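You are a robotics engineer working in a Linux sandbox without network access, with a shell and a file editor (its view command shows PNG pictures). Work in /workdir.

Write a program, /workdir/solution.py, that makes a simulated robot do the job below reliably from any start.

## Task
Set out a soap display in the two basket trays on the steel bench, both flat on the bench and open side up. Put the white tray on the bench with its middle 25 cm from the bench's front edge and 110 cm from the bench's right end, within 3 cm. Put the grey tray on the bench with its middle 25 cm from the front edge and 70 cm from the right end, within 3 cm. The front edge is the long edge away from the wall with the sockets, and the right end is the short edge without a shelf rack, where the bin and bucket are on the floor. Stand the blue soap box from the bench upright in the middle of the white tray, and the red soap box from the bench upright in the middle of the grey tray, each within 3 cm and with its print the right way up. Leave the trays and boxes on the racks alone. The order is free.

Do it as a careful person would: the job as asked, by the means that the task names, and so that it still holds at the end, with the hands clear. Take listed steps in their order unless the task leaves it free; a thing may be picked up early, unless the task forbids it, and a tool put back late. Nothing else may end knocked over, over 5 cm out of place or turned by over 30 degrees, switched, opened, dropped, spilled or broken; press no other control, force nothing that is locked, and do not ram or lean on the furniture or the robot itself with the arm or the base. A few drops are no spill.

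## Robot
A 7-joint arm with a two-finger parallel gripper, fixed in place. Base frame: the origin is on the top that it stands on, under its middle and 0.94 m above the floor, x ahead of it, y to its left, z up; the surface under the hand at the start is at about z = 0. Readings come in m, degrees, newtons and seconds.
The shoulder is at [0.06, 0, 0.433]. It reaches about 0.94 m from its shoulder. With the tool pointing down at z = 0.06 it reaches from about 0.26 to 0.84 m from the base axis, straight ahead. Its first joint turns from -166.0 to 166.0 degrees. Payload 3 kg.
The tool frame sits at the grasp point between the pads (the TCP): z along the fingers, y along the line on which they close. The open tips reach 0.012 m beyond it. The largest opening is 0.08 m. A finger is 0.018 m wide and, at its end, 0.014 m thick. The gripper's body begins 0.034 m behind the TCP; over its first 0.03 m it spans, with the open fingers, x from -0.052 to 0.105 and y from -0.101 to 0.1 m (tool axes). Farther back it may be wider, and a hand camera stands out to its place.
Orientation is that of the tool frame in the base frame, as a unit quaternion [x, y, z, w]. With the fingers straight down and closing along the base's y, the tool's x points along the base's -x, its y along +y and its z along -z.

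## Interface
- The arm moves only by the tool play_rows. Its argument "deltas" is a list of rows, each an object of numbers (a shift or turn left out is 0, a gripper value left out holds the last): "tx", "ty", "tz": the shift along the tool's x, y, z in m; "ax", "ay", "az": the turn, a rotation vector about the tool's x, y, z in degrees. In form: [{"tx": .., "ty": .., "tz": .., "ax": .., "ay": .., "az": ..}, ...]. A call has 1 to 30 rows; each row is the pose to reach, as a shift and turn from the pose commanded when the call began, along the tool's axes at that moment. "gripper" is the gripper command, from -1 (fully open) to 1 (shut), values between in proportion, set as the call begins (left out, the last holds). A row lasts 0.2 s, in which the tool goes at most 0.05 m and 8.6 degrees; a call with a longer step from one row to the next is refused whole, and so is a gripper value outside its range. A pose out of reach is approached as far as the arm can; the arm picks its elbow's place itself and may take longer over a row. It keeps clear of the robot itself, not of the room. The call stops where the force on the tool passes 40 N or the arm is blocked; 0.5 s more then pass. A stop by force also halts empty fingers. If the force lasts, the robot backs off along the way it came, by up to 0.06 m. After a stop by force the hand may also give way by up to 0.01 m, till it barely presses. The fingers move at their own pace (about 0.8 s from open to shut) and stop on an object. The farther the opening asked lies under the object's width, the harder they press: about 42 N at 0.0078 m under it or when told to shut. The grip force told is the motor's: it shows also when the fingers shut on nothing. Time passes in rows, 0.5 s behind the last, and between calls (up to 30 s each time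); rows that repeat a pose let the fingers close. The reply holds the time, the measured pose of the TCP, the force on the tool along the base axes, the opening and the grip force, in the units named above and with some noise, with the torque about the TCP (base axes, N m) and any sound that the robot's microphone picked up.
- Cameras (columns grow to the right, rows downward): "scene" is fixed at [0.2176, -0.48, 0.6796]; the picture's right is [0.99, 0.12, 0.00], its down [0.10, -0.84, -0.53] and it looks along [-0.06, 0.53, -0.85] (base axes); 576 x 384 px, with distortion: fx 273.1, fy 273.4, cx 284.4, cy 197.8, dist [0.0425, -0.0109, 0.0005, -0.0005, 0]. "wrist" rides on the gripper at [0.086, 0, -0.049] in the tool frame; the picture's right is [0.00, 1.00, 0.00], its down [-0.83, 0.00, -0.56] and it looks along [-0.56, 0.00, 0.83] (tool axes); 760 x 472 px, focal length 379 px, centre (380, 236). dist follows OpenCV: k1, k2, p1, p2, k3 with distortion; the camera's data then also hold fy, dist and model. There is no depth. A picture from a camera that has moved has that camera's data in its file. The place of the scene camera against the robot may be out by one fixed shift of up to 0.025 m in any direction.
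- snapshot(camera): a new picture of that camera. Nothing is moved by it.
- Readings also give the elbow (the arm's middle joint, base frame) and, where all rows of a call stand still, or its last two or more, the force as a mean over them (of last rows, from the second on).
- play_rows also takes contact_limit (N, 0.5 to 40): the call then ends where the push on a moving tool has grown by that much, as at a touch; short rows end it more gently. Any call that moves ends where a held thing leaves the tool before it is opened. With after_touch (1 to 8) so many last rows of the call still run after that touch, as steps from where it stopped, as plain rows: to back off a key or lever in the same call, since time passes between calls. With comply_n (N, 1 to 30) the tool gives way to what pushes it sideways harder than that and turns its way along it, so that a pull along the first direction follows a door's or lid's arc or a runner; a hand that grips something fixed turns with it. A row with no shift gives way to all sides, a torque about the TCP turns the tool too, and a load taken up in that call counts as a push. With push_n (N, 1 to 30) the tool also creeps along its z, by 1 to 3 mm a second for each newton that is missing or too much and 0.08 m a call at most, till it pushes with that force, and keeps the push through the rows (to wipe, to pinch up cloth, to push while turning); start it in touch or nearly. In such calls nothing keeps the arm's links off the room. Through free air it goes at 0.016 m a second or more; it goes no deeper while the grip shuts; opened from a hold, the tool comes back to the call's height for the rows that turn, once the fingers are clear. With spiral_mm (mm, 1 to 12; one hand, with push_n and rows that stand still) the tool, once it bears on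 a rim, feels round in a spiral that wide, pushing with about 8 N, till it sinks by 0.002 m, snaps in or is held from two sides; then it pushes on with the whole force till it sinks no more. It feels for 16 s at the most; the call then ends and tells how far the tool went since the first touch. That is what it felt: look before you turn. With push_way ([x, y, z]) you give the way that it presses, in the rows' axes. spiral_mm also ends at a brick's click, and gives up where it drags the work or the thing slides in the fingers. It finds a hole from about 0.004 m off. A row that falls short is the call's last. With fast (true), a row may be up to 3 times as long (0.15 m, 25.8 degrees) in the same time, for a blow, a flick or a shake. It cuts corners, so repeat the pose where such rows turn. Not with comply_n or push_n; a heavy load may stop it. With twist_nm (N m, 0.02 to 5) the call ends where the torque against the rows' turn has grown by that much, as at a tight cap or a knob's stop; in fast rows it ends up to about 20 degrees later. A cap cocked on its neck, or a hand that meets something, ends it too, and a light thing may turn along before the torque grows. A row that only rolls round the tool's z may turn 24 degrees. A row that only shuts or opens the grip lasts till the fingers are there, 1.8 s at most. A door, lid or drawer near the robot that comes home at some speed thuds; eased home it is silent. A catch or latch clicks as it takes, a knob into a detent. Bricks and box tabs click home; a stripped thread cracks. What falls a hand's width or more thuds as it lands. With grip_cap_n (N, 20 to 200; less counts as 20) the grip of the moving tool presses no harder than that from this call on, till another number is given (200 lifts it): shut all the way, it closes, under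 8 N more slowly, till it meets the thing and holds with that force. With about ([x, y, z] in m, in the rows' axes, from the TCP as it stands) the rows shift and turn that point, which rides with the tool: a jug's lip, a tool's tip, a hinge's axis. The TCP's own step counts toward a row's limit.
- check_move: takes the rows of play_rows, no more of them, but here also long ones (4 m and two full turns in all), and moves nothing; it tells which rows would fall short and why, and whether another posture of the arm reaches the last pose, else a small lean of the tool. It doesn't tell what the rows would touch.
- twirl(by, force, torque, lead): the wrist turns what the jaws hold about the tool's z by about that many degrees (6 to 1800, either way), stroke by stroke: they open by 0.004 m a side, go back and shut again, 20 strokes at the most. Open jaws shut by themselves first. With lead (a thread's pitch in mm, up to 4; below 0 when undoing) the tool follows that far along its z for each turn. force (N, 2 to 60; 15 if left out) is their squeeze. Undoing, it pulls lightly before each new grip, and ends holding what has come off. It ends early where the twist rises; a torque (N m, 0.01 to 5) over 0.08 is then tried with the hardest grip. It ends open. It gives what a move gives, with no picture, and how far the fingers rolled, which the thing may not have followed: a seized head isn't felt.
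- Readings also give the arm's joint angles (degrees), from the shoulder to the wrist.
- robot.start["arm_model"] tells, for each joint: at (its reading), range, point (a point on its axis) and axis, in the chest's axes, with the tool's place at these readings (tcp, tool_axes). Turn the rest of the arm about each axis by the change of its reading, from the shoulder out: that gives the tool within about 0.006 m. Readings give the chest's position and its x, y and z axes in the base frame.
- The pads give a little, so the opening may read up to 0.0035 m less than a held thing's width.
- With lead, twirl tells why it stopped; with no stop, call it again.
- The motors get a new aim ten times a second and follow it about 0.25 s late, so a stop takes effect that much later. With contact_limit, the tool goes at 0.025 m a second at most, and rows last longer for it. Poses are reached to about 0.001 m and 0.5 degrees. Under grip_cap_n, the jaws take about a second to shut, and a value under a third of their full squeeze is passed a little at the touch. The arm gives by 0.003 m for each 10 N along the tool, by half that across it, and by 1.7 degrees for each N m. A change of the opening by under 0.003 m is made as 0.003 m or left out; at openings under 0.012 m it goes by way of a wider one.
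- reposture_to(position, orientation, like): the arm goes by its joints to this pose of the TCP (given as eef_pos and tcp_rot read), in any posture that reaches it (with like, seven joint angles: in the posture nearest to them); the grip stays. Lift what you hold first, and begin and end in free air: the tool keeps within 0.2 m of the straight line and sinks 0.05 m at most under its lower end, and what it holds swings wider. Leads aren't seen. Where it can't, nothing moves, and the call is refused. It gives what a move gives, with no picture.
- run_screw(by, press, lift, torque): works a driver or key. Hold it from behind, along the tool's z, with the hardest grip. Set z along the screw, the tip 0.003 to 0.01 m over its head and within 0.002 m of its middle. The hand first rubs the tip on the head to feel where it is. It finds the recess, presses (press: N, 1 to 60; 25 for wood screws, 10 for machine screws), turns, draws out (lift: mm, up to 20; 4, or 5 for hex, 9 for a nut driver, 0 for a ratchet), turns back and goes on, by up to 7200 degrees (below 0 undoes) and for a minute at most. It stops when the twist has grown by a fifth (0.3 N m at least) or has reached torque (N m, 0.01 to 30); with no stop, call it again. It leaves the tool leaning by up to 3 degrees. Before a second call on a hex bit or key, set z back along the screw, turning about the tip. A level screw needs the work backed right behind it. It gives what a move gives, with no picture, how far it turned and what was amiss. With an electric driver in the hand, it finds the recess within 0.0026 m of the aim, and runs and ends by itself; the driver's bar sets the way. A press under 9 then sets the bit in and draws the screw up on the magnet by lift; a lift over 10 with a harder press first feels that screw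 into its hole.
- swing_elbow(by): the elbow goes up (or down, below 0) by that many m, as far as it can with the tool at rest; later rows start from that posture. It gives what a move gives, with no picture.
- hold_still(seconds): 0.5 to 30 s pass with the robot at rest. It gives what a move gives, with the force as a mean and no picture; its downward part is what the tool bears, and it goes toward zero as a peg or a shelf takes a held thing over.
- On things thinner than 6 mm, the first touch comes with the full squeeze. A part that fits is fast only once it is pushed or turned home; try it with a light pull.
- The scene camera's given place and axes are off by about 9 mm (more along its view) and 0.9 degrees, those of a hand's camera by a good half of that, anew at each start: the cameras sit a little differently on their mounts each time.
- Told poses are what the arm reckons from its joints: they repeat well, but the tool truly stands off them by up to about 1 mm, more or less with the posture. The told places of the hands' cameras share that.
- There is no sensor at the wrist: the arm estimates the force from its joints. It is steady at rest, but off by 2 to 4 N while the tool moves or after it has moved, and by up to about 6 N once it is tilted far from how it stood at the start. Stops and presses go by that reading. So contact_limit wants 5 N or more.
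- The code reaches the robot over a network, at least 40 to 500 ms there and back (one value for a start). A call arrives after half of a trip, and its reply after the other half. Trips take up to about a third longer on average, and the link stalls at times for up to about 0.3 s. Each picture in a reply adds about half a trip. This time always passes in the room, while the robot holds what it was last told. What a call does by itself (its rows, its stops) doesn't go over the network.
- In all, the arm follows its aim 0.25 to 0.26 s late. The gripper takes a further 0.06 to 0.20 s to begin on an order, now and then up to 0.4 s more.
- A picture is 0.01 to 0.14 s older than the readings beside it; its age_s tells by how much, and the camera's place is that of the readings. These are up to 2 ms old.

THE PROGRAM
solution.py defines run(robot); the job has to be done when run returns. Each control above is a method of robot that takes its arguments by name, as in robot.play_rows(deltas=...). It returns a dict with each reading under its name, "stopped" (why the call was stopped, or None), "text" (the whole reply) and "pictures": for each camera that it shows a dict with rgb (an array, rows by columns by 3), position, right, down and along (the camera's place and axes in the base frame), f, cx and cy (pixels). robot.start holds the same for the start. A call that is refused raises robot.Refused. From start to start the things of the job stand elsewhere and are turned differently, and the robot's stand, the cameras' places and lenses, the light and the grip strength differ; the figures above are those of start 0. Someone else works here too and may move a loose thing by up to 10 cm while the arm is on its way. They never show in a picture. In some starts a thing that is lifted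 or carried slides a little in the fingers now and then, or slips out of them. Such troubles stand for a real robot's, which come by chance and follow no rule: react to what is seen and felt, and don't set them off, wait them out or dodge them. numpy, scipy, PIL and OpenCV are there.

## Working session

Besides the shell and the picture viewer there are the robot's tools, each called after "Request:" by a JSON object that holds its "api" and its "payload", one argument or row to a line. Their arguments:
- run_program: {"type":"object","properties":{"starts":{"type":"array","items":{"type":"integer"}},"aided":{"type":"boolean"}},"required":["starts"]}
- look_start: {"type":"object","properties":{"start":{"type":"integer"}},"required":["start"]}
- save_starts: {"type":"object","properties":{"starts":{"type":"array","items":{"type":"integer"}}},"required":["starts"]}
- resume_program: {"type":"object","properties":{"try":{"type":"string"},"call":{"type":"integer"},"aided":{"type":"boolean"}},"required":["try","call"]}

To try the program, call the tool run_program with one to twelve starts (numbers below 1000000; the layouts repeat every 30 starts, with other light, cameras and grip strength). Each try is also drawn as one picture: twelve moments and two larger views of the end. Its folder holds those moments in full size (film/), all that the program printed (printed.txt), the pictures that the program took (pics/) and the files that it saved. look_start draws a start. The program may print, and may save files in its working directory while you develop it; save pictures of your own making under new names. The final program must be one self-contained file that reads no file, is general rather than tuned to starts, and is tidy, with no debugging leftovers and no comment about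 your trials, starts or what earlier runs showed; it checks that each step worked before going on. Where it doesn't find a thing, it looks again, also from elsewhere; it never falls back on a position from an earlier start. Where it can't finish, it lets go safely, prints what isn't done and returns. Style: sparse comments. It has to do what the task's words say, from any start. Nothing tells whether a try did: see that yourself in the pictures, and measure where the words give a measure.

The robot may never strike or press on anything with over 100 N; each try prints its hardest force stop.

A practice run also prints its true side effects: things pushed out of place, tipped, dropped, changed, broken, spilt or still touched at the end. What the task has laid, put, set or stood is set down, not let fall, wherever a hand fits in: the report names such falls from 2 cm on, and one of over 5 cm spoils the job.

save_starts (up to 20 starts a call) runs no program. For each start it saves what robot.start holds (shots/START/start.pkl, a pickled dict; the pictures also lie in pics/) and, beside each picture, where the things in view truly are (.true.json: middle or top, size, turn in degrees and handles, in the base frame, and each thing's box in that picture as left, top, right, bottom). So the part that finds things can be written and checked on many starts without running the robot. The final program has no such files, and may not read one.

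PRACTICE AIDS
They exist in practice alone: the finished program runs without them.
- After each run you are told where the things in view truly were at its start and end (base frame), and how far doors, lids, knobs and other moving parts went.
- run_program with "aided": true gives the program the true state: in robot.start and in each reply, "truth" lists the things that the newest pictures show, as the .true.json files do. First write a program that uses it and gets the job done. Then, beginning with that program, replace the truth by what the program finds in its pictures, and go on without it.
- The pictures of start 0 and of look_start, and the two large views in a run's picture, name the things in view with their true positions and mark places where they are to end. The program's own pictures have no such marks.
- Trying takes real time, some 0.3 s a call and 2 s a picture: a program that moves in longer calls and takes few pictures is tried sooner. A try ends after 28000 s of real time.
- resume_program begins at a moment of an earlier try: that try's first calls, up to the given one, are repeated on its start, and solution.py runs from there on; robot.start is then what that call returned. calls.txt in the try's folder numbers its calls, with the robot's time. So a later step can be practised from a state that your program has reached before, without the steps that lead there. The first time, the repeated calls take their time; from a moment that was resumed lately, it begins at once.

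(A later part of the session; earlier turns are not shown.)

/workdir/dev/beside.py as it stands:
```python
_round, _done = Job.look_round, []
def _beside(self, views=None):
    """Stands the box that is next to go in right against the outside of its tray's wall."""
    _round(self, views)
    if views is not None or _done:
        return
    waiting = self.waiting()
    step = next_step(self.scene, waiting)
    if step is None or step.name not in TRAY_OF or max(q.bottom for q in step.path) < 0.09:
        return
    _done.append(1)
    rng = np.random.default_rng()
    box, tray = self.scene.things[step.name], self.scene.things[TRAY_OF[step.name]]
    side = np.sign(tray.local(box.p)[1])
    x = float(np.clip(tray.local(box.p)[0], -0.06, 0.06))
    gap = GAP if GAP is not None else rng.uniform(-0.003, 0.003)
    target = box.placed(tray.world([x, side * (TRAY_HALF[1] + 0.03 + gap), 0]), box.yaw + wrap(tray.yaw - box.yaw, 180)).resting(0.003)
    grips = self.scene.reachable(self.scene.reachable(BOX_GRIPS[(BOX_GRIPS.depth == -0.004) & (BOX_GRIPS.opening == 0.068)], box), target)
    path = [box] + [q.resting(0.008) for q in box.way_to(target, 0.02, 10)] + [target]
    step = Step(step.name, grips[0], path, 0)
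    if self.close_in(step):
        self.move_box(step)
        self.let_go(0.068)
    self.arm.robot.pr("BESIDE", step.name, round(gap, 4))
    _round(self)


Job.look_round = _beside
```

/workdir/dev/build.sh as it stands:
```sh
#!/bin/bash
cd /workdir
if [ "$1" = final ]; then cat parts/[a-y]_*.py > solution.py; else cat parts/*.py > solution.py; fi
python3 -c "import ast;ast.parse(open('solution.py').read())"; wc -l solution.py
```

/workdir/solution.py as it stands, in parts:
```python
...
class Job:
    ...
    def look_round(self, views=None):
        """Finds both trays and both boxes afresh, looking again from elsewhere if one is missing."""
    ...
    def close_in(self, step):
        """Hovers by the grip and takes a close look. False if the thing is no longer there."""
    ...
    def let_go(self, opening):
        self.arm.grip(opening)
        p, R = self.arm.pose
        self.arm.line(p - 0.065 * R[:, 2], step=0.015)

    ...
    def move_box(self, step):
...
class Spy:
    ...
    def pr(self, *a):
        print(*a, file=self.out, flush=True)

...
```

View /workdir/view/a.png

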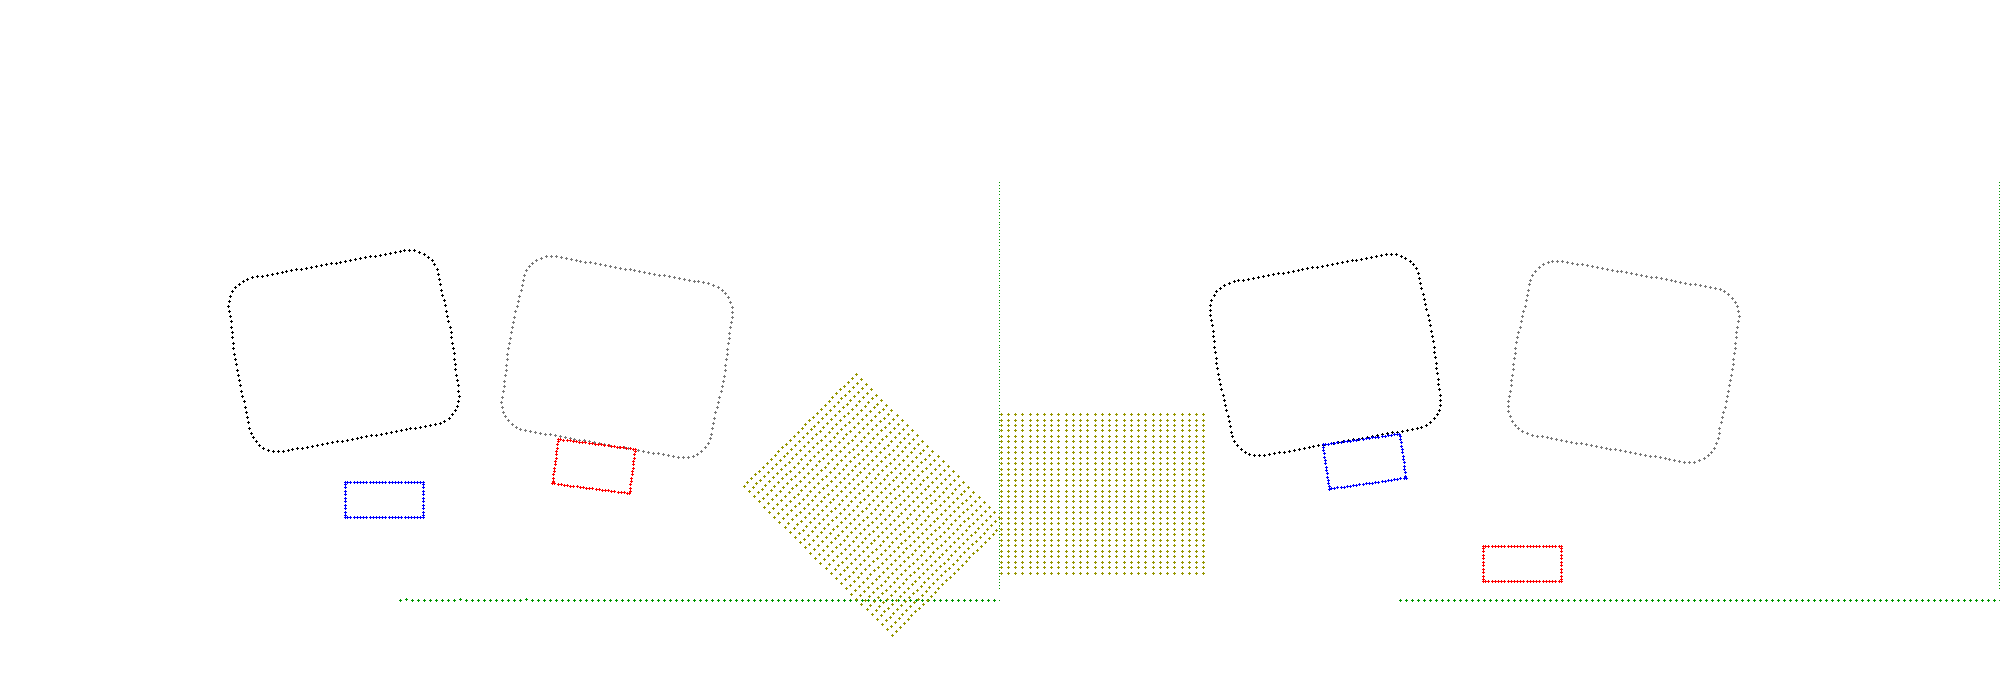

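```bash
cd /workdir; python3 - <<'E'
p='dev/beside.py'; s=open(p).read()
s=s.replace("    _done.append(1)\n    rng","    rng")
s=s.replace('''    if self.close_in(step):
        self.move_box(step)
        self.let_go(0.068)
    self.arm.robot.pr("BESIDE", step.name, round(gap, 4))
    _round(self)
''','''    if self.close_in(step):
        _done.append(1)
        self.move_box(step)
        self.let_go(0.068)
        self.arm.robot.pr("BESIDE", step.name, round(gap, 4))
    self.look_round()
''')
open(p,'w').write(s)
E
dev/build.sh; (echo; echo "GAP = None"; cat dev/beside.py) >> solution.py
```

```text
1431 solution.py
```

Request:
{"api": "run_program", "payload": {
  "starts": [9233,32,47,56,41,54],
  "aided": true
}}

```text
start 9233: the program ran to its end; ended at 389 s after 191 calls; force stops 0; side effects: none; picture: runs/041_start9233/film.png
truly, at the start (base frame, m): basket tray middle [0.379, 0.261, 0.038], turned 10.0 degrees; stocking bench top top [0.677, 0.323, 0.0], turned 0.0 degrees; basket tray middle [0.855, 0.272, 0.038], turned -10.0 degrees; soap box middle [0.456, -0.032, 0.038], turned 0.0 degrees; tray top [0.379, 0.261, 0.003], turned 10.0 degrees; soap box middle [0.726, -0.065, 0.038], turned 0.0 degrees; grey tray top [0.855, 0.272, 0.003], turned -10.0 degrees; price checker middle [0.535, 0.595, 0.095], turned 0.0 degrees; kitchen scale middle [0.175, 0.645, 0.009], turned 0.0 degrees
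truly, at the end (base frame, m): basket tray middle [0.417, 0.121, 0.038], turned 1.0 degrees; stocking bench top top [0.677, 0.323, 0.0], turned 0.0 degrees; basket tray middle [0.819, 0.122, 0.038], turned 1.0 degrees; soap box middle [0.417, 0.118, 0.041], turned 1.0 degrees; tray top [0.417, 0.121, 0.003], turned 1.0 degrees; soap box middle [0.818, 0.12, 0.041], turned 0.0 degrees
truly, parts that move: top drawer unit drawer slides from 0 (shut) to 465 (open) mm: 0 at the start, 0 to 0 on the way, 0 at the end; second drawer unit drawer slides from 0 (shut) to 465 (open) mm: 0 at the start, 0 to 0 on the way, 0 at the end; price checker switch turns from 8 (shut) to -8 (open) degrees: 8 at the start, 8 to 8 on the way, 8 at the end; print key slides from 0 (shut) to 3 (open) mm: -0 at the start, -0 to -0 on the way, -0 at the end
Done: both trays are in place, each with its box upright in the middle.

start 32: the program ran to its end; ended at 296 s after 138 calls; force stops 0; side effects: none; picture: runs/041_start32/film.png
truly, at the start (base frame, m): basket tray middle [0.366, 0.257, 0.038], turned 10.0 degrees; stocking bench top top [0.627, 0.273, 0.0], turned 0.0 degrees; basket tray middle [0.821, 0.18, 0.038], turned -10.0 degrees; soap box middle [0.477, -0.019, 0.038], turned 0.0 degrees; tray top [0.366, 0.257, 0.003], turned 10.0 degrees; soap box middle [0.658, -0.136, 0.038], turned 0.0 degrees; grey tray top [0.821, 0.18, 0.003], turned -10.0 degrees
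truly, at the end (base frame, m): basket tray middle [0.366, 0.072, 0.038], turned 1.0 degrees; stocking bench top top [0.627, 0.273, 0.0], turned 0.0 degrees; basket tray middle [0.771, 0.072, 0.038], turned 0.0 degrees; soap box middle [0.367, 0.069, 0.041], turned 1.0 degrees; tray top [0.366, 0.072, 0.003], turned 1.0 degrees; soap box middle [0.769, 0.071, 0.041], turned -1.0 degrees; grey tray top [0.771, 0.072, 0.003], turned 0.0 degrees
truly, parts that move: price checker switch turns from 8 (shut) to -8 (open) degrees: 8 at the start, 8 to 8 on the way, 8 at the end; kitchen scale tare button slides from 0 (shut) to 2 (open) mm: -0 at the start, -0 to -0 on the way, -0 at the end; print key slides from 0 (shut) to 3 (open) mm: -0 at the start, -0 to -0 on the way, -0 at the end; printer switch turns from 8 (shut) to -8 (open) degrees: 8 at the start, 8 to 8 on the way, 8 at the end; printer lid turns from 0 (shut) to 100 (open) degrees: -0 at the start, -0 to -0 on the way, -0 at the end
Done: both trays are in place, each with its box upright in the middle.

start 47: the program ran to its end; ended at 317 s after 156 calls; force stops 1, the hardest at 40 N; side effects: none; picture: runs/041_start47/film.png
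truly, at the start (base frame, m): basket tray middle [0.781, 0.444, 0.038], turned -125.0 degrees; stocking bench top top [0.634, 0.248, 0.0], turned -135.0 degrees; basket tray middle [0.452, 0.129, 0.038], turned -145.0 degrees; soap box middle [0.558, 0.572, 0.038], turned -135.0 degrees; tray top [0.781, 0.444, 0.003], turned -125.0 degrees; soap box middle [0.274, 0.493, 0.038], turned -135.0 degrees; grey tray top [0.452, 0.129, 0.003], turned -145.0 degrees; printer switch middle [0.621, -0.119, 0.08], turned to 8.0 degrees (shut 8.0, open -8.0); print key middle [0.667, -0.073, 0.081], slid to -0.0 (shut 0.0, open 0.003); label printer middle [0.666, -0.115, 0.038], turned -135.0 degrees; printer lid middle [0.716, -0.165, 0.082], turned to -0.0 degrees (shut 0.0, open 100.0); rubber stamp middle [0.435, -0.272, 0.039], turned -125.0 degrees; label printer cord middle [0.679, -0.308, 0.019]; price checker switch middle [0.794, 0.094, 0.06], turned to 8.0 degrees (shut 8.0, open -8.0); price checker plug middle [0.888, -0.124, 0.11], turned -135.0 degrees; price checker cord middle [0.903, -0.064, 0.017]
truly, at the end (base frame, m): basket tray middle [0.67, 0.563, 0.038], turned -136.0 degrees; stocking bench top top [0.634, 0.248, 0.0], turned -135.0 degrees; basket tray middle [0.388, 0.284, 0.038], turned -136.0 degrees; soap box middle [0.671, 0.562, 0.041], turned -136.0 degrees; soap box middle [0.389, 0.283, 0.041], turned -136.0 degrees
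truly, parts that move: printer switch turns from 8 (shut) to -8 (open) degrees: 8 at the start, 8 to 8 on the way, 8 at the end; print key slides from 0 (shut) to 3 (open) mm: -0 at the start, -0 to -0 on the way, -0 at the end; printer lid turns from 0 (shut) to 100 (open) degrees: -0 at the start, -0 to -0 on the way, -0 at the end; price checker switch turns from 8 (shut) to -8 (open) degrees: 8 at the start, 8 to 8 on the way, 8 at the end
Done: both trays are in place, each with its box upright in the middle.

start 56: the program ran to its end; ended at 388 s after 183 calls; force stops 0; side effects: none; picture: runs/041_start56/film.png
truly, at the start (base frame, m): basket tray middle [0.353, 0.161, 0.038], turned 10.0 degrees; stocking bench top top [0.677, 0.223, 0.0], turned 0.0 degrees; basket tray middle [0.892, 0.134, 0.038], turned -10.0 degrees; soap box middle [0.476, -0.072, 0.038], turned 0.0 degrees; tray top [0.353, 0.161, 0.003], turned 10.0 degrees; soap box middle [0.769, -0.161, 0.038], turned 0.0 degrees; grey tray top [0.892, 0.134, 0.003], turned -10.0 degrees; price checker middle [0.535, 0.495, 0.095], turned 0.0 degrees; kitchen scale middle [0.175, 0.545, 0.009], turned 0.0 degrees; price checker switch middle [0.672, 0.445, 0.06], turned to 8.0 degrees (shut 8.0, open -8.0); sponge middle [0.01, 0.44, 0.016]; spray bottle middle [-0.02, 0.595, 0.135], turned -20.0 degrees
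truly, at the end (base frame, m): basket tray middle [0.42, 0.024, 0.038], turned 1.0 degrees; stocking bench top top [0.677, 0.223, 0.0], turned 0.0 degrees; basket tray middle [0.823, 0.024, 0.038], turned 0.0 degrees; soap box middle [0.42, 0.025, 0.041], turned 1.0 degrees; tray top [0.42, 0.024, 0.003], turned 1.0 degrees; soap box middle [0.823, 0.025, 0.041], turned 0.0 degrees; grey tray top [0.823, 0.024, 0.003], turned 0.0 degrees
truly, parts that move: price checker switch turns from 8 (shut) to -8 (open) degrees: 8 at the start, 8 to 8 on the way, 8 at the end; top drawer unit drawer slides from 0 (shut) to 465 (open) mm: 0 at the start, 0 to 0 on the way, 0 at the end; second drawer unit drawer slides from 0 (shut) to 465 (open) mm: 0 at the start, 0 to 0 on the way, 0 at the end; print key slides from 0 (shut) to 3 (open) mm: -0 at the start, -0 to -0 on the way, -0 at the end; printer switch turns from 8 (shut) to -8 (open) degrees: 8 at the start, 8 to 8 on the way, 8 at the end; printer lid turns from 0 (shut) to 100 (open) degrees: -0 at the start, -0 to -0 on the way, -0 at the end
Done: both trays are in place, each with its box upright in the middle.

start 41: the program ran to its end; ended at 301 s after 155 calls; force stops 0; side effects: none; picture: runs/041_start41/film.png
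truly, at the start (base frame, m): basket tray middle [0.333, 0.297, 0.038], turned 10.0 degrees; stocking bench top top [0.677, 0.323, 0.0], turned 0.0 degrees; basket tray middle [0.87, 0.25, 0.038], turned -10.0 degrees; soap box middle [0.524, -0.023, 0.038], turned 0.0 degrees; tray top [0.333, 0.297, 0.003], turned 10.0 degrees; soap box middle [0.734, -0.069, 0.038], turned 0.0 degrees; grey tray top [0.87, 0.25, 0.003], turned -10.0 degrees
truly, at the end (base frame, m): basket tray middle [0.415, 0.122, 0.038], turned 1.0 degrees; stocking bench top top [0.677, 0.323, 0.0], turned 0.0 degrees; basket tray middle [0.818, 0.123, 0.038], turned 1.0 degrees; soap box middle [0.416, 0.119, 0.041], turned 1.0 degrees; soap box middle [0.817, 0.122, 0.041], turned 0.0 degrees
truly, parts that move: kitchen scale tare button slides from 0 (shut) to 2 (open) mm: -0 at the start, -0 to -0 on the way, -0 at the end; price checker switch turns from 8 (shut) to -8 (open) degrees: 8 at the start, 8 to 8 on the way, 8 at the end
Done: both trays are in place, each with its box upright in the middle.

start 54: the program ran to its end; ended at 259 s after 149 calls; force stops 0; side effects: none; picture: runs/041_start54/film.png
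truly, at the start (base frame, m): basket tray middle [0.404, -0.748, 0.038], turned 145.0 degrees; stocking bench top top [0.212, -0.669, 0.0], turned 135.0 degrees; basket tray middle [0.086, -0.469, 0.038], turned 125.0 degrees; soap box middle [0.557, -0.574, 0.038], turned 135.0 degrees; tray top [0.404, -0.748, 0.003], turned 145.0 degrees; soap box middle [0.351, -0.308, 0.038], turned 135.0 degrees; grey tray top [0.086, -0.469, 0.003], turned 125.0 degrees; printer switch middle [-0.154, -0.656, 0.08], turned to 8.0 degrees (shut 8.0, open -8.0); print key middle [-0.108, -0.702, 0.081], slid to -0.0 (shut 0.0, open 0.003); label printer middle [-0.15, -0.702, 0.038], turned 135.0 degrees; rubber stamp middle [-0.308, -0.47, 0.039], turned 145.0 degrees; printer lid middle [-0.2, -0.752, 0.082], turned to -0.0 degrees (shut 0.0, open 100.0); label printer plug middle [-0.386, -0.697, 0.11], turned 135.0 degrees; label printer cord middle [-0.344, -0.714, 0.019]; index card middle [-0.4, -0.385, 0.001], turned 137.0 degrees; price checker switch middle [0.059, -0.829, 0.06], turned to 8.0 degrees (shut 8.0, open -8.0)
truly, at the end (base frame, m): basket tray middle [0.528, -0.705, 0.038], turned 134.0 degrees; stocking bench top top [0.212, -0.669, 0.0], turned 135.0 degrees; basket tray middle [0.246, -0.42, 0.038], turned 134.0 degrees; soap box middle [0.529, -0.704, 0.041], turned 134.0 degrees; soap box middle [0.248, -0.418, 0.041], turned 134.0 degrees
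truly, parts that move: printer switch turns from 8 (shut) to -8 (open) degrees: 8 at the start, 8 to 8 on the way, 8 at the end; print key slides from 0 (shut) to 3 (open) mm: -0 at the start, -0 to -0 on the way, -0 at the end; printer lid turns from 0 (shut) to 100 (open) degrees: -0 at the start, -0 to -0 on the way, -0 at the end; price checker switch turns from 8 (shut) to -8 (open) degrees: 8 at the start, 8 to 8 on the way, 8 at the end; kitchen scale tare button slides from 0 (shut) to 2 (open) mm: -0 at the start, -0 to -0 on the way, -0 at the end
Done: both trays are in place, each with its box upright in the middle.
```

```bash
cd /workdir; for s in 9233 32 47 56 41 54; do echo == $s; grep "STEP\|BESIDE\|False\|None cpu 0.0" runs/041_start$s/out.txt | cut -c1-150; done; grep -n -i "40 N\|force on the tool passed\|blocked" runs/041_start47/out.txt | cut -c1-300;  grep -v " hop \| pic " runs/041_start47/out.txt | cut -c1-320 | grep -B22 -A30 BESIDE
```

```text
== 9233
STEP blue cost 0.0 grip [ 0.455 -0.034  0.05 ] tilt 0 d0.026 o0.08 to [0.38  0.258 0.04 ] 10.0 up q0.85 h0.10
STEP blue cost 0.0 grip [0.396 0.203 0.05 ] tilt 0 d0.026 o0.08 to [0.379 0.259 0.04 ] 10.1 up q0.76 h0.02
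STEP grey cost 1.4 grip [0.779 0.138 0.054] tilt 0 d0.009 o0.04 to [0.793 0.208 0.   ] -180.0 up q1.00
STEP red cost 0.0 grip [ 0.725 -0.067  0.08 ] tilt 0 d-0.004 o0.068 to [0.733 0.028 0.041] -0.8 up q0.91 h0.01
BESIDE red 0.0025
STEP grey cost 2.6 grip [0.635 0.08  0.054] tilt 0 d0.009 o0.04 to [0.765 0.247 0.   ] 0.0 up q0.87
STEP red cost 0.0 grip [0.731 0.027 0.05 ] tilt 0 d0.026 o0.08 to [0.764 0.242 0.04 ] -0.9 up q0.79 h0.10
STEP grey cost 2.8 grip [0.762 0.101 0.054] tilt 0 d0.009 o0.04 to [0.819 0.12  0.   ] 0.0 up q0.95
STEP white cost 1.4 grip [0.404 0.12  0.054] tilt 0 d0.009 o0.04 to [0.419 0.119 0.   ] 0.0 up q0.89
== 32
STEP blue cost 0.0 grip [ 0.476 -0.02   0.05 ] tilt 0 d0.026 o0.08 to [0.366 0.254 0.04 ] 10.0 up q0.81 h0.10
STEP red cost 0.0 grip [ 0.656 -0.137  0.08 ] tilt 0 d-0.004 o0.068 to [0.728 0.013 0.04 ] -10.2 up q0.88 h0.01
BESIDE red 0.0004
STEP grey cost 2.2 grip [0.644 0.208 0.066] tilt 0 d0.011 o0.04 to [0.789 0.237 0.   ] -179.9 up q0.98
STEP red cost 0.0 grip [0.725 0.013 0.05 ] tilt 0 d0.026 o0.08 to [0.787 0.233 0.04 ] 179.1 up q0.90 h0.10
STEP white cost 3.0 grip [0.391 0.116 0.054] tilt 0 d0.009 o0.04 to [0.367 0.07  0.   ] 0.1 up q0.93
STEP grey cost 1.5 grip [0.785 0.092 0.054] tilt 0 d0.009 o0.04 to [0.767 0.071 0.   ] 0.1 up q0.99
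== 47
STEP red cost 0.0 grip [0.275 0.492 0.05 ] tilt 0 d0.026 o0.08 to [0.453 0.129 0.04 ] 35.1 up q0.85 h0.10
STEP white cost 1.3 grip [0.635 0.484 0.054] tilt 0 d0.009 o0.04 to [0.737 0.401 0.   ] -135.0 up q0.98
STEP blue cost 0.0 grip [0.558 0.571 0.08 ] tilt 0 d-0.004 o0.068 to [0.61 0.52 0.04] 45.2 up q0.78 h0.01
carry False cpu 0.0
BESIDE blue -0.0014
STEP blue cost 8.3 grip [0.607 0.521 0.08 ] tilt 0 d-0.004 o0.068 to [0.521 0.504 0.04 ] 45.0 up q0.88 h0.02
STEP blue cost 0.8 grip [0.522 0.502 0.05 ] tilt 6 d0.026 o0.08 to [0.739 0.401 0.04 ] 45.3 up q0.80 h0.10
STEP white cost 3.3 grip [0.575 0.436 0.054] tilt 0 d0.009 o0.04 to [0.67  0.567 0.   ] -135.0 up q1.00
STEP grey cost 1.5 grip [0.37  0.241 0.054] tilt 0 d0.009 o0.04 to [0.387 0.284 0.   ] 45.0 up q0.79
== 56
STEP blue cost 0.0 grip [ 0.476 -0.071  0.05 ] tilt 0 d0.026 o0.08 to [0.354 0.161 0.04 ] 10.0 up q0.86 h0.10
STEP grey cost 1.4 grip [0.817 0.004 0.054] tilt 0 d0.009 o0.04 to [0.8   0.134 0.   ] -179.9 up q0.93
STEP red cost 0.0 grip [ 0.769 -0.16   0.08 ] tilt 0 d-0.004 o0.068 to [ 0.771 -0.037  0.04 ] -0.9 up q0.89 h0.01
BESIDE red -0.0017
STEP grey cost 1.5 grip [0.687 0.    0.054] tilt 0 d0.009 o0.04 to [0.805 0.179 0.   ] -1.0 up q0.91
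close_in False cpu 0.0
STEP grey cost 1.5 grip [0.688 0.    0.054] tilt 0 d0.009 o0.04 to [0.805 0.179 0.   ] -1.0 up q0.90
STEP red cost 0.0 grip [ 0.77  -0.037  0.05 ] tilt 0 d0.026 o0.08 to [0.805 0.179 0.04 ] -1.5 up q0.87 h0.10
carry False cpu 0.0
STEP red cost 0.0 grip [ 0.77  -0.036  0.05 ] tilt 0 d0.026 o0.08 to [0.805 0.18  0.04 ] -1.4 up q0.84 h0.10
STEP white cost 2.9 grip [0.378 0.022 0.054] tilt 0 d0.009 o0.04 to [0.423 0.023 0.   ] 0.1 up q1.00
STEP grey cost 1.5 grip [0.802 0.039 0.054] tilt 0 d0.009 o0.04 to [0.823 0.023 0.   ] -179.9 up q0.91
== 41
STEP blue cost 0.0 grip [ 0.525 -0.024  0.05 ] tilt 0 d0.026 o0.08 to [0.335 0.295 0.04 ] 10.0 up q0.86 h0.10
STEP grey cost 1.4 grip [0.795 0.118 0.054] tilt 0 d0.009 o0.04 to [0.779 0.248 0.   ] -179.9 up q0.99
STEP red cost 0.0 grip [ 0.734 -0.069  0.08 ] tilt 0 d-0.004 o0.068 to [0.736 0.07  0.04 ] -1.0 up q0.89 h0.01
BESIDE red 0.001
STEP grey cost 2.2 grip [0.605 0.251 0.066] tilt 0 d0.011 o0.04 to [0.752 0.287 0.   ] 0.1 up q0.98
STEP red cost 0.0 grip [0.735 0.07  0.05 ] tilt 0 d0.026 o0.08 to [0.753 0.283 0.04 ] -1.2 up q0.92 h0.10
STEP grey cost 3.1 grip [0.75  0.142 0.054] tilt 0 d0.009 o0.04 to [0.82  0.122 0.   ] -179.9 up q0.96
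STEP white cost 1.6 grip [0.358 0.156 0.054] tilt 0 d0.009 o0.04 to [0.42  0.121 0.   ] 0.1 up q1.00
== 54
STEP red cost 0.0 grip [ 0.351 -0.308  0.05 ] tilt 0 d0.026 o0.08 to [ 0.088 -0.468  0.04 ] 125.0 up q0.81 h0.10
STEP blue cost 0.0 grip [ 0.557 -0.573  0.08 ] tilt 0 d-0.004 o0.068 to [ 0.528 -0.615  0.04 ] 145.0 up q0.72 h0.01
BESIDE blue 0.0002
STEP white cost 1.4 grip [ 0.412 -0.579  0.054] tilt 0 d0.009 o0.04 to [ 0.362 -0.76   0.   ] 135.2 up q0.93
STEP blue cost 2.4 grip [ 0.496 -0.59   0.05 ] tilt 6 d0.026 o0.08 to [ 0.364 -0.76   0.04 ] 135.7 up q0.81 h0.10
STEP white cost 3.3 grip [ 0.398 -0.596  0.054] tilt 0 d0.009 o0.04 to [ 0.534 -0.703  0.   ] 135.2 up q0.99
STEP grey cost 1.5 grip [ 0.203 -0.387  0.054] tilt 0 d0.009 o0.04 to [ 0.25  -0.421  0.   ] -44.8 up q0.96
82:  #77 147.3 5 {'gripper': -0.7000000000000002} [0.6089, 0.5193, 0.0875] [0.5, -1.0, 0.8] 0.0333 j3 2 e 0.4829  stopped in row 1: the force on the tool passed its limit at 40 N (the  [('soap', (0.606, 0.523, 0.038), -135.0, 0)]
  #54 104.0 8 {'gripper': 0.0} [0.6356, 0.484, 0.1059] [-1.0, 0.1, 0.2] 0.04 j3 1 e 0.5011   
close_in True cpu 0.0
   seen [0.78  0.443 0.   ] -125.1 up q1.00
  #57 109.7 17 {'contact_limit': 8} [0.6361, 0.4833, 0.0543] [0.2, 0.1, 2.0] 0.04 j3 1 e 0.4609   
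  #58 112.1 5 {'gripper': 1.0} [0.6363, 0.4835, 0.0547] [0.2, -0.3, 2.1] 0.007 j3 1 e 0.462   [('bask', (0.782, 0.443, 0.038), -125.0, 0)]
take ok cpu 0.0
  #59 114.9 10 {'contact_limit': 20} [0.6018, 0.466, 0.0546] [0.8, 1.5, 1.0] 0.007 j3 -2 e 0.5051   [('bask', (0.739, 0.402, 0.038), -135.0, 0)]
  #60 117.1 5 {'gripper': 0.0} [0.6018, 0.4655, 0.0543] [-0.3, 0.6, 1.2] 0.0403 j3 -1 e 0.5051   
  #61 119.2 6  [0.6024, 0.4648, 0.1191] [0.3, -2.3, 1.6] 0.0403 j3 -1 e 0.55   
  #62 121.2 6  [0.5762, 0.4422, 0.3003] [0.8, -1.4, -1.3] 0.0403 j3 -1 e 0.6641   
  #63 123.6 5 {'gripper': -1.0} [0.5763, 0.4422, 0.3001] [0.9, -1.3, -1.0] 0.0799 j3 -1 e 0.6629   
STEP blue cost 0.0 grip [0.558 0.571 0.08 ] tilt 0 d-0.004 o0.068 to [0.61 0.52 0.04] 45.2 up q0.78 h0.01
  #71 137.3 8 {'gripper': -0.7000000000000002} [0.5598, 0.5717, 0.1085] [-0.1, -0.5, 0.7] 0.0681 j3 2 e 0.495   
close_in True cpu 0.0
   seen [0.559 0.572 0.039] 44.7 up q0.88
  #74 141.8 11 {'contact_limit': 8} [0.5594, 0.5725, 0.0798] [1.9, -0.7, 1.5] 0.0681 j3 2 e 0.4692   
  #75 143.9 5 {'gripper': 1.0} [0.5594, 0.5726, 0.0801] [2.2, -1.1, 0.4] 0.0588 j3 2 e 0.47   
take ok cpu 0.0
  #76 146.0 6  [0.6092, 0.5201, 0.0873] [0.0, -0.8, 1.7] 0.0503 j3 2 e 0.4819  stopped in row 6: the held thing left the tool; the commanded pose is  [('soap', (0.606, 0.523, 0.037), -135.0, 0)]
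carry False cpu 0.0
  #77 147.3 5 {'gripper': -0.7000000000000002} [0.6089, 0.5193, 0.0875] [0.5, -1.0, 0.8] 0.0333 j3 2 e 0.4829  stopped in row 1: the force on the tool passed its limit at 40 N (the  [('soap', (0.606, 0.523, 0.038), -135.0, 0)]
  #78 149.3 6  [0.6092, 0.5198, 0.1522] [1.4, -1.1, 0.2] 0.0292 j3 2 e 0.527   
BESIDE blue -0.0014
  #79 151.5 7  [0.5537, 0.4669, 0.2998] [-0.2, 0.7, 1.2] 0.0292 j3 3 e 0.6641   
  #80 153.9 5 {'gripper': -1.0} [0.5538, 0.467, 0.2995] [-0.1, 0.6, 1.1] 0.0799 j3 3 e 0.6631   
look_round None cpu 1.8
   scene white [0.739 0.4   0.   ] -134.7 up q0.95; grey [0.453 0.129 0.   ] 35.0 up q0.92; blue [0.607 0.521 0.039] 45.4 up q0.88; red [0.453 0.129 0.039] 35.6 up q0.91
look_round None cpu 3.7
   scene white [0.739 0.4   0.   ] -134.7 up q0.95; grey [0.453 0.129 0.   ] 35.0 up q0.92; blue [0.607 0.521 0.039] 45.4 up q0.88; red [0.453 0.129 0.039] 35.6 up q0.91
STEP blue cost 8.3 grip [0.607 0.521 0.08 ] tilt 0 d-0.004 o0.068 to [0.521 0.504 0.04 ] 45.0 up q0.88 h0.02
  #88 173.1 8 {'gripper': -0.7000000000000002} [0.608, 0.5214, 0.1082] [-0.6, -1.3, 0.2] 0.0681 j3 -1 e 0.498   
close_in True cpu 0.0
   seen [0.607 0.523 0.039] 45.1 up q0.97
  #91 177.5 11 {'contact_limit': 8} [0.6071, 0.5227, 0.0798] [-0.9, -1.1, 1.5] 0.0681 j3 -1 e 0.4749   
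  #92 179.6 5 {'gripper': 1.0} [0.6071, 0.5229, 0.0801] [-1.0, -0.9, 1.5] 0.0588 j3 -1 e 0.4749   [('soap', (0.606, 0.522, 0.038), -135.0, 0)]
take ok cpu 0.0
  #93 181.8 7  [0.5211, 0.5036, 0.0984] [0.4, -1.6, -1.8] 0.0588 j3 0 e 0.563   [('soap', (0.52, 0.503, 0.056), -135.0, 0)]
carry True cpu 0.0
  #94 184.4 11 {'contact_limit': 6} [0.5213, 0.504, 0.08] [-0.9, -1.0, -0.4] 0.0588 j3 0 e 0.551  stopped in row 9: the force on the tool changed by as much as was aske [('soap', (0.521, 0.503, 0.038), -135.0, 0)]
lower True cpu 0.0
  #95 186.4 5 {'gripper': -0.7000000000000002} [0.5213, 0.504, 0.08] [-0.9, -0.6, 1.6] 0.0681 j3 0 e 0.551   
  #96 188.4 6  [0.5218, 0.5037, 0.1456] [-1.2, -0.6, -1.0] 0.0681 j3 0 e 0.593   
  #97 190.4 6  [0.5197, 0.5011, 0.2996] [-0.2, -1.7, 0.9] 0.0681 j3 1 e 0.6639   
  #98 192.4 5 {'gripper': -1.0} [0.5196, 0.5012, 0.2994] [-0.4, -1.8, 1.1] 0.0799 j3 1 e 0.6632   
look_round None cpu 2.3
   scene white [0.739 0.401 0.   ] -134.7 up q1.00; grey [0.454 0.13  0.   ] 35.2 up q0.86; blue [0.522 0.502 0.039] 44.5 up q0.80; red [0.453 0.129 0.039] 35.7 up q0.90
STEP blue cost 0.8 grip [0.522 0.502 0.05 ] tilt 6 d0.026 o0.08 to [0.739 0.401 0.04 ] 45.3 up q0.80 h0.10
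  #106 206.6 8 {'gripper': -1.0} [0.5186, 0.4984, 0.1077] [1.2, -2.7, 1.5] 0.0799 j3 0 e 0.5819   
close_in True cpu 0.0
   seen [0.522 0.503 0.039] 44.5 up q0.94
  #109 212.2 17 {'contact_limit': 8} [0.5217, 0.5027, 0.0504] [-0.6, -0.6, 2.1] 0.0799 j3 1 e 0.538   
  #110 214.4 5 {'gripper': 1.0} [0.5219, 0.5029, 0.0507] [-0.3, -0.2, 5.4] 0.0592 j3 1 e 0.538   [('soap', (0.522, 0.503, 0.038), -135.0, 0)]
take ok cpu 0.0
```

```bash
cd /workdir; export OMP_NUM_THREADS=1; dev/build.sh final; cp solution.py /tmp/final_solution.py; (timeout 500 python3 dev/t11.py move 300 90 > /tmp/move.txt 2>&1 &) ; timeout 500 python3 dev/t11.py odd 400 24 > /tmp/odd.txt 2>&1; sleep 3; cat /tmp/move.txt /tmp/odd.txt | cut -c1-200; python3 -m pyflakes solution.py 2>&1 | head; sed -n '/^def hand_points/,/^RIM_GRIPS, BOX_GRIPS/p' solution.py; cat /tmp/m.py; tail -3 /tmp/ends.txt
```

```text
1334 solution.py
odd bad 0 of 24
python3.13: No module named pyflakes
def hand_points(opening, width):
    """Points of the fingers as they shut on that width, the hand, the camera and the wrist, each with its padding."""
    tip = np.linspace(min(width, opening) / 2, opening / 2 + 0.014, 5)
    across = [(y, 0.012) for y in tip] + [(opening / 2 + share * thickness, z) for share in (0, 1)
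                                          for z, thickness in ((0.0, 0.016), (-0.012, 0.02), (-0.024, 0.025))]
    fingers = [(x, side * y, z, 0.0) for side in (-1, 1) for x in (-0.009, 0.009) for y, z in across]
    outline = [(x, y) for x in (-0.026, 0.026) for y in np.linspace(-0.096, 0.096, 13)]
    outline += [(x, y) for x in (-0.047, 0.048, 0.066, 0.083, 0.1) for y in (-0.02, 0.0, 0.02)]
    body = [(x, y, z, 0.005) for x, y in outline for z in (-0.039, -0.058, -0.078)]
    wrist = [(*(radius * turn("z", angle)[:2, 0]), z, 0.015) for angle in range(0, 360, 30)
             for radius, z in ((0.04, -0.11), (0.04, -0.15), (0.09, -0.21))]
    return np.array(fingers + body + wrist)


PADDING = hand_points(0.0, 0.0)[:, 3]


@dataclass
class Grips:
    """Hand poses in a thing's own frame, the best first. Depth is how far the TCP goes past its top."""
    p: np.ndarray
    R: np.ndarray
    width: np.ndarray
    opening: np.ndarray
    depth: np.ndarray
    cost: np.ndarray
    points: np.ndarray

    @classmethod
    def listed(cls, grips):
        """From rows of (p, R, width, opening, depth, cost, the opening that there must be room for)."""
        p, R, width, opening, depth, cost, room = map(np.array, zip(*sorted(grips, key=lambda g: g[5])))
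        hands = {jaws: hand_points(*jaws)[:, :3] for jaws in set(zip(room, width))}
        points = np.array([hands[jaws] for jaws in zip(room, width)]) @ R.transpose(0, 2, 1) + p[:, None]
        return cls(p, R, width, opening, depth, cost, points)

    def __getitem__(self, which):
        return Grips(*(values[which] for values in vars(self).values()))

    def __len__(self):
        return self.cost.size

    def on(self, thing):
        return thing.world(self.p), thing.R @ self.R


def rim_grips():
    """Pinches of a tray's rim; the long sides are best."""
    grips = []
    for side, flip in itertools.product((0, 180), (0, 180)):
        around = turn("z", side)
        grips += [(around @ [x, TRAY_HALF[1] - 0.006, RIM_Z - 0.009], around @ tool_axes(flip),
                   RIM_WIDTH, 0.04, 0.009, 3 * abs(x), 0.04) for x in (0.0, -0.05, 0.05, -0.09, 0.09, -0.115, 0.115)]
        grips += [(around @ [TRAY_HALF[0], 0, HANDLE_Z - 0.011], around @ turn("y", lean) @ tool_axes(90 + flip),
                   RIM_WIDTH, 0.04, 0.011, 1.0 + lean / 50, 0.04) for lean in (0, 18)]
        corner = np.r_[TRAY_HALF - TRAY_CORNER + (TRAY_CORNER - 0.006) / np.sqrt(2), RIM_Z - 0.009]
        grips += [(around @ (corner * [end, 1, 1]), around @ tool_axes(flip - 45 * end),
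                   RIM_WIDTH, 0.04, 0.009, 1.5, 0.04) for end in (-1, 1)]
    return Grips.listed(grips)


def box_grips():
    """Grips across a box's thickness or height: over a face, or over an edge so that it can be tipped."""
    grips = []
    axes = np.vstack([np.eye(3), -np.eye(3)])
    for across, normal in itertools.product(axes[[1, 2, 4, 5]], axes):
        if across @ normal:
            continue
        along = np.cross(across, normal)
        half, width = np.abs(along) @ BOX_HALF, 2 * np.abs(across) @ BOX_HALF
        ways_in = [(tilt, offset, abs(tilt) / 8 + 40 * abs(offset)) for tilt in range(-24, 25, 6)
                   for offset in (0.0, -0.04, 0.04) if abs(offset) < half - 0.02]
        ways_in += [(tilt, -np.sign(tilt) * half, 5 + abs(abs(tilt) - 45) / 18) for tilt in (-36, 36, 45)]
        narrow = 0.068 if across[1] else 0.08
        fits = [(opening, depth, shallow + 1.5 * (opening == narrow), opening) for opening in sorted({0.08, narrow})
                for depth, shallow in ((0.026, 0), (0.018, 0.3), (0.01, 1), (0.002, 2))]
        # Last resorts beside a tray's wall: the very tips only, or a tip that brushes the wall.
        fits += [(narrow, -0.004, 5.5, narrow), (narrow, 0.002, 8, narrow - 0.014)]
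        for (tilt, offset, cost), (opening, depth, extra, room) in itertools.product(ways_in, fits):
            z = np.sin(np.radians(tilt)) * along - np.cos(np.radians(tilt)) * normal
            p = normal * BOX_HALF + offset * along + depth * (z if abs(tilt) > 30 else -normal)
            if abs(tilt) < 30 or depth > 0.015:
                R = np.column_stack([np.cross(across, z), across, z])
                grips.append((p, R, width, opening, depth, cost + extra, room))
    grips = Grips.listed(grips)
    return grips[(rounded_distance(grips.points, BOX_HALF, 0.0) - PADDING)[:, PADDING > 0].min(axis=1) > 0.002]


RIM_GRIPS, BOX_GRIPS = rim_grips(), box_grips()
import numpy as np
D=open("/tmp/ends.txt").read()
E=[]
for l in D.splitlines():
    v=np.array(l.split(),float); a=np.radians(v[3]); R=np.array([[np.cos(a),-np.sin(a)],[np.sin(a),np.cos(a)]])
    T=v[4:8].reshape(2,2); B=v[8:].reshape(2,2)
    e=np.r_[np.linalg.norm((T-v[1:3])@R-[[-.25,-.2],[.15,-.2]],axis=1),np.linalg.norm(B-T,axis=1)]*1000
    E.append(e)
E=np.array(E); print('max mm (white, grey, blue, red)',E.max(0).round(1),'mean',E.mean(0).round(1))
6232 .677 .323 0 .421 .124 .823 .123 .422 .124 .822 .126
6265 .677 .323 0 .421 .124 .83 .123 .423 .124 .83 .127
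6298 .627 .273 0 .375 .072 .779 .073 .376 .073 .779 .075
```

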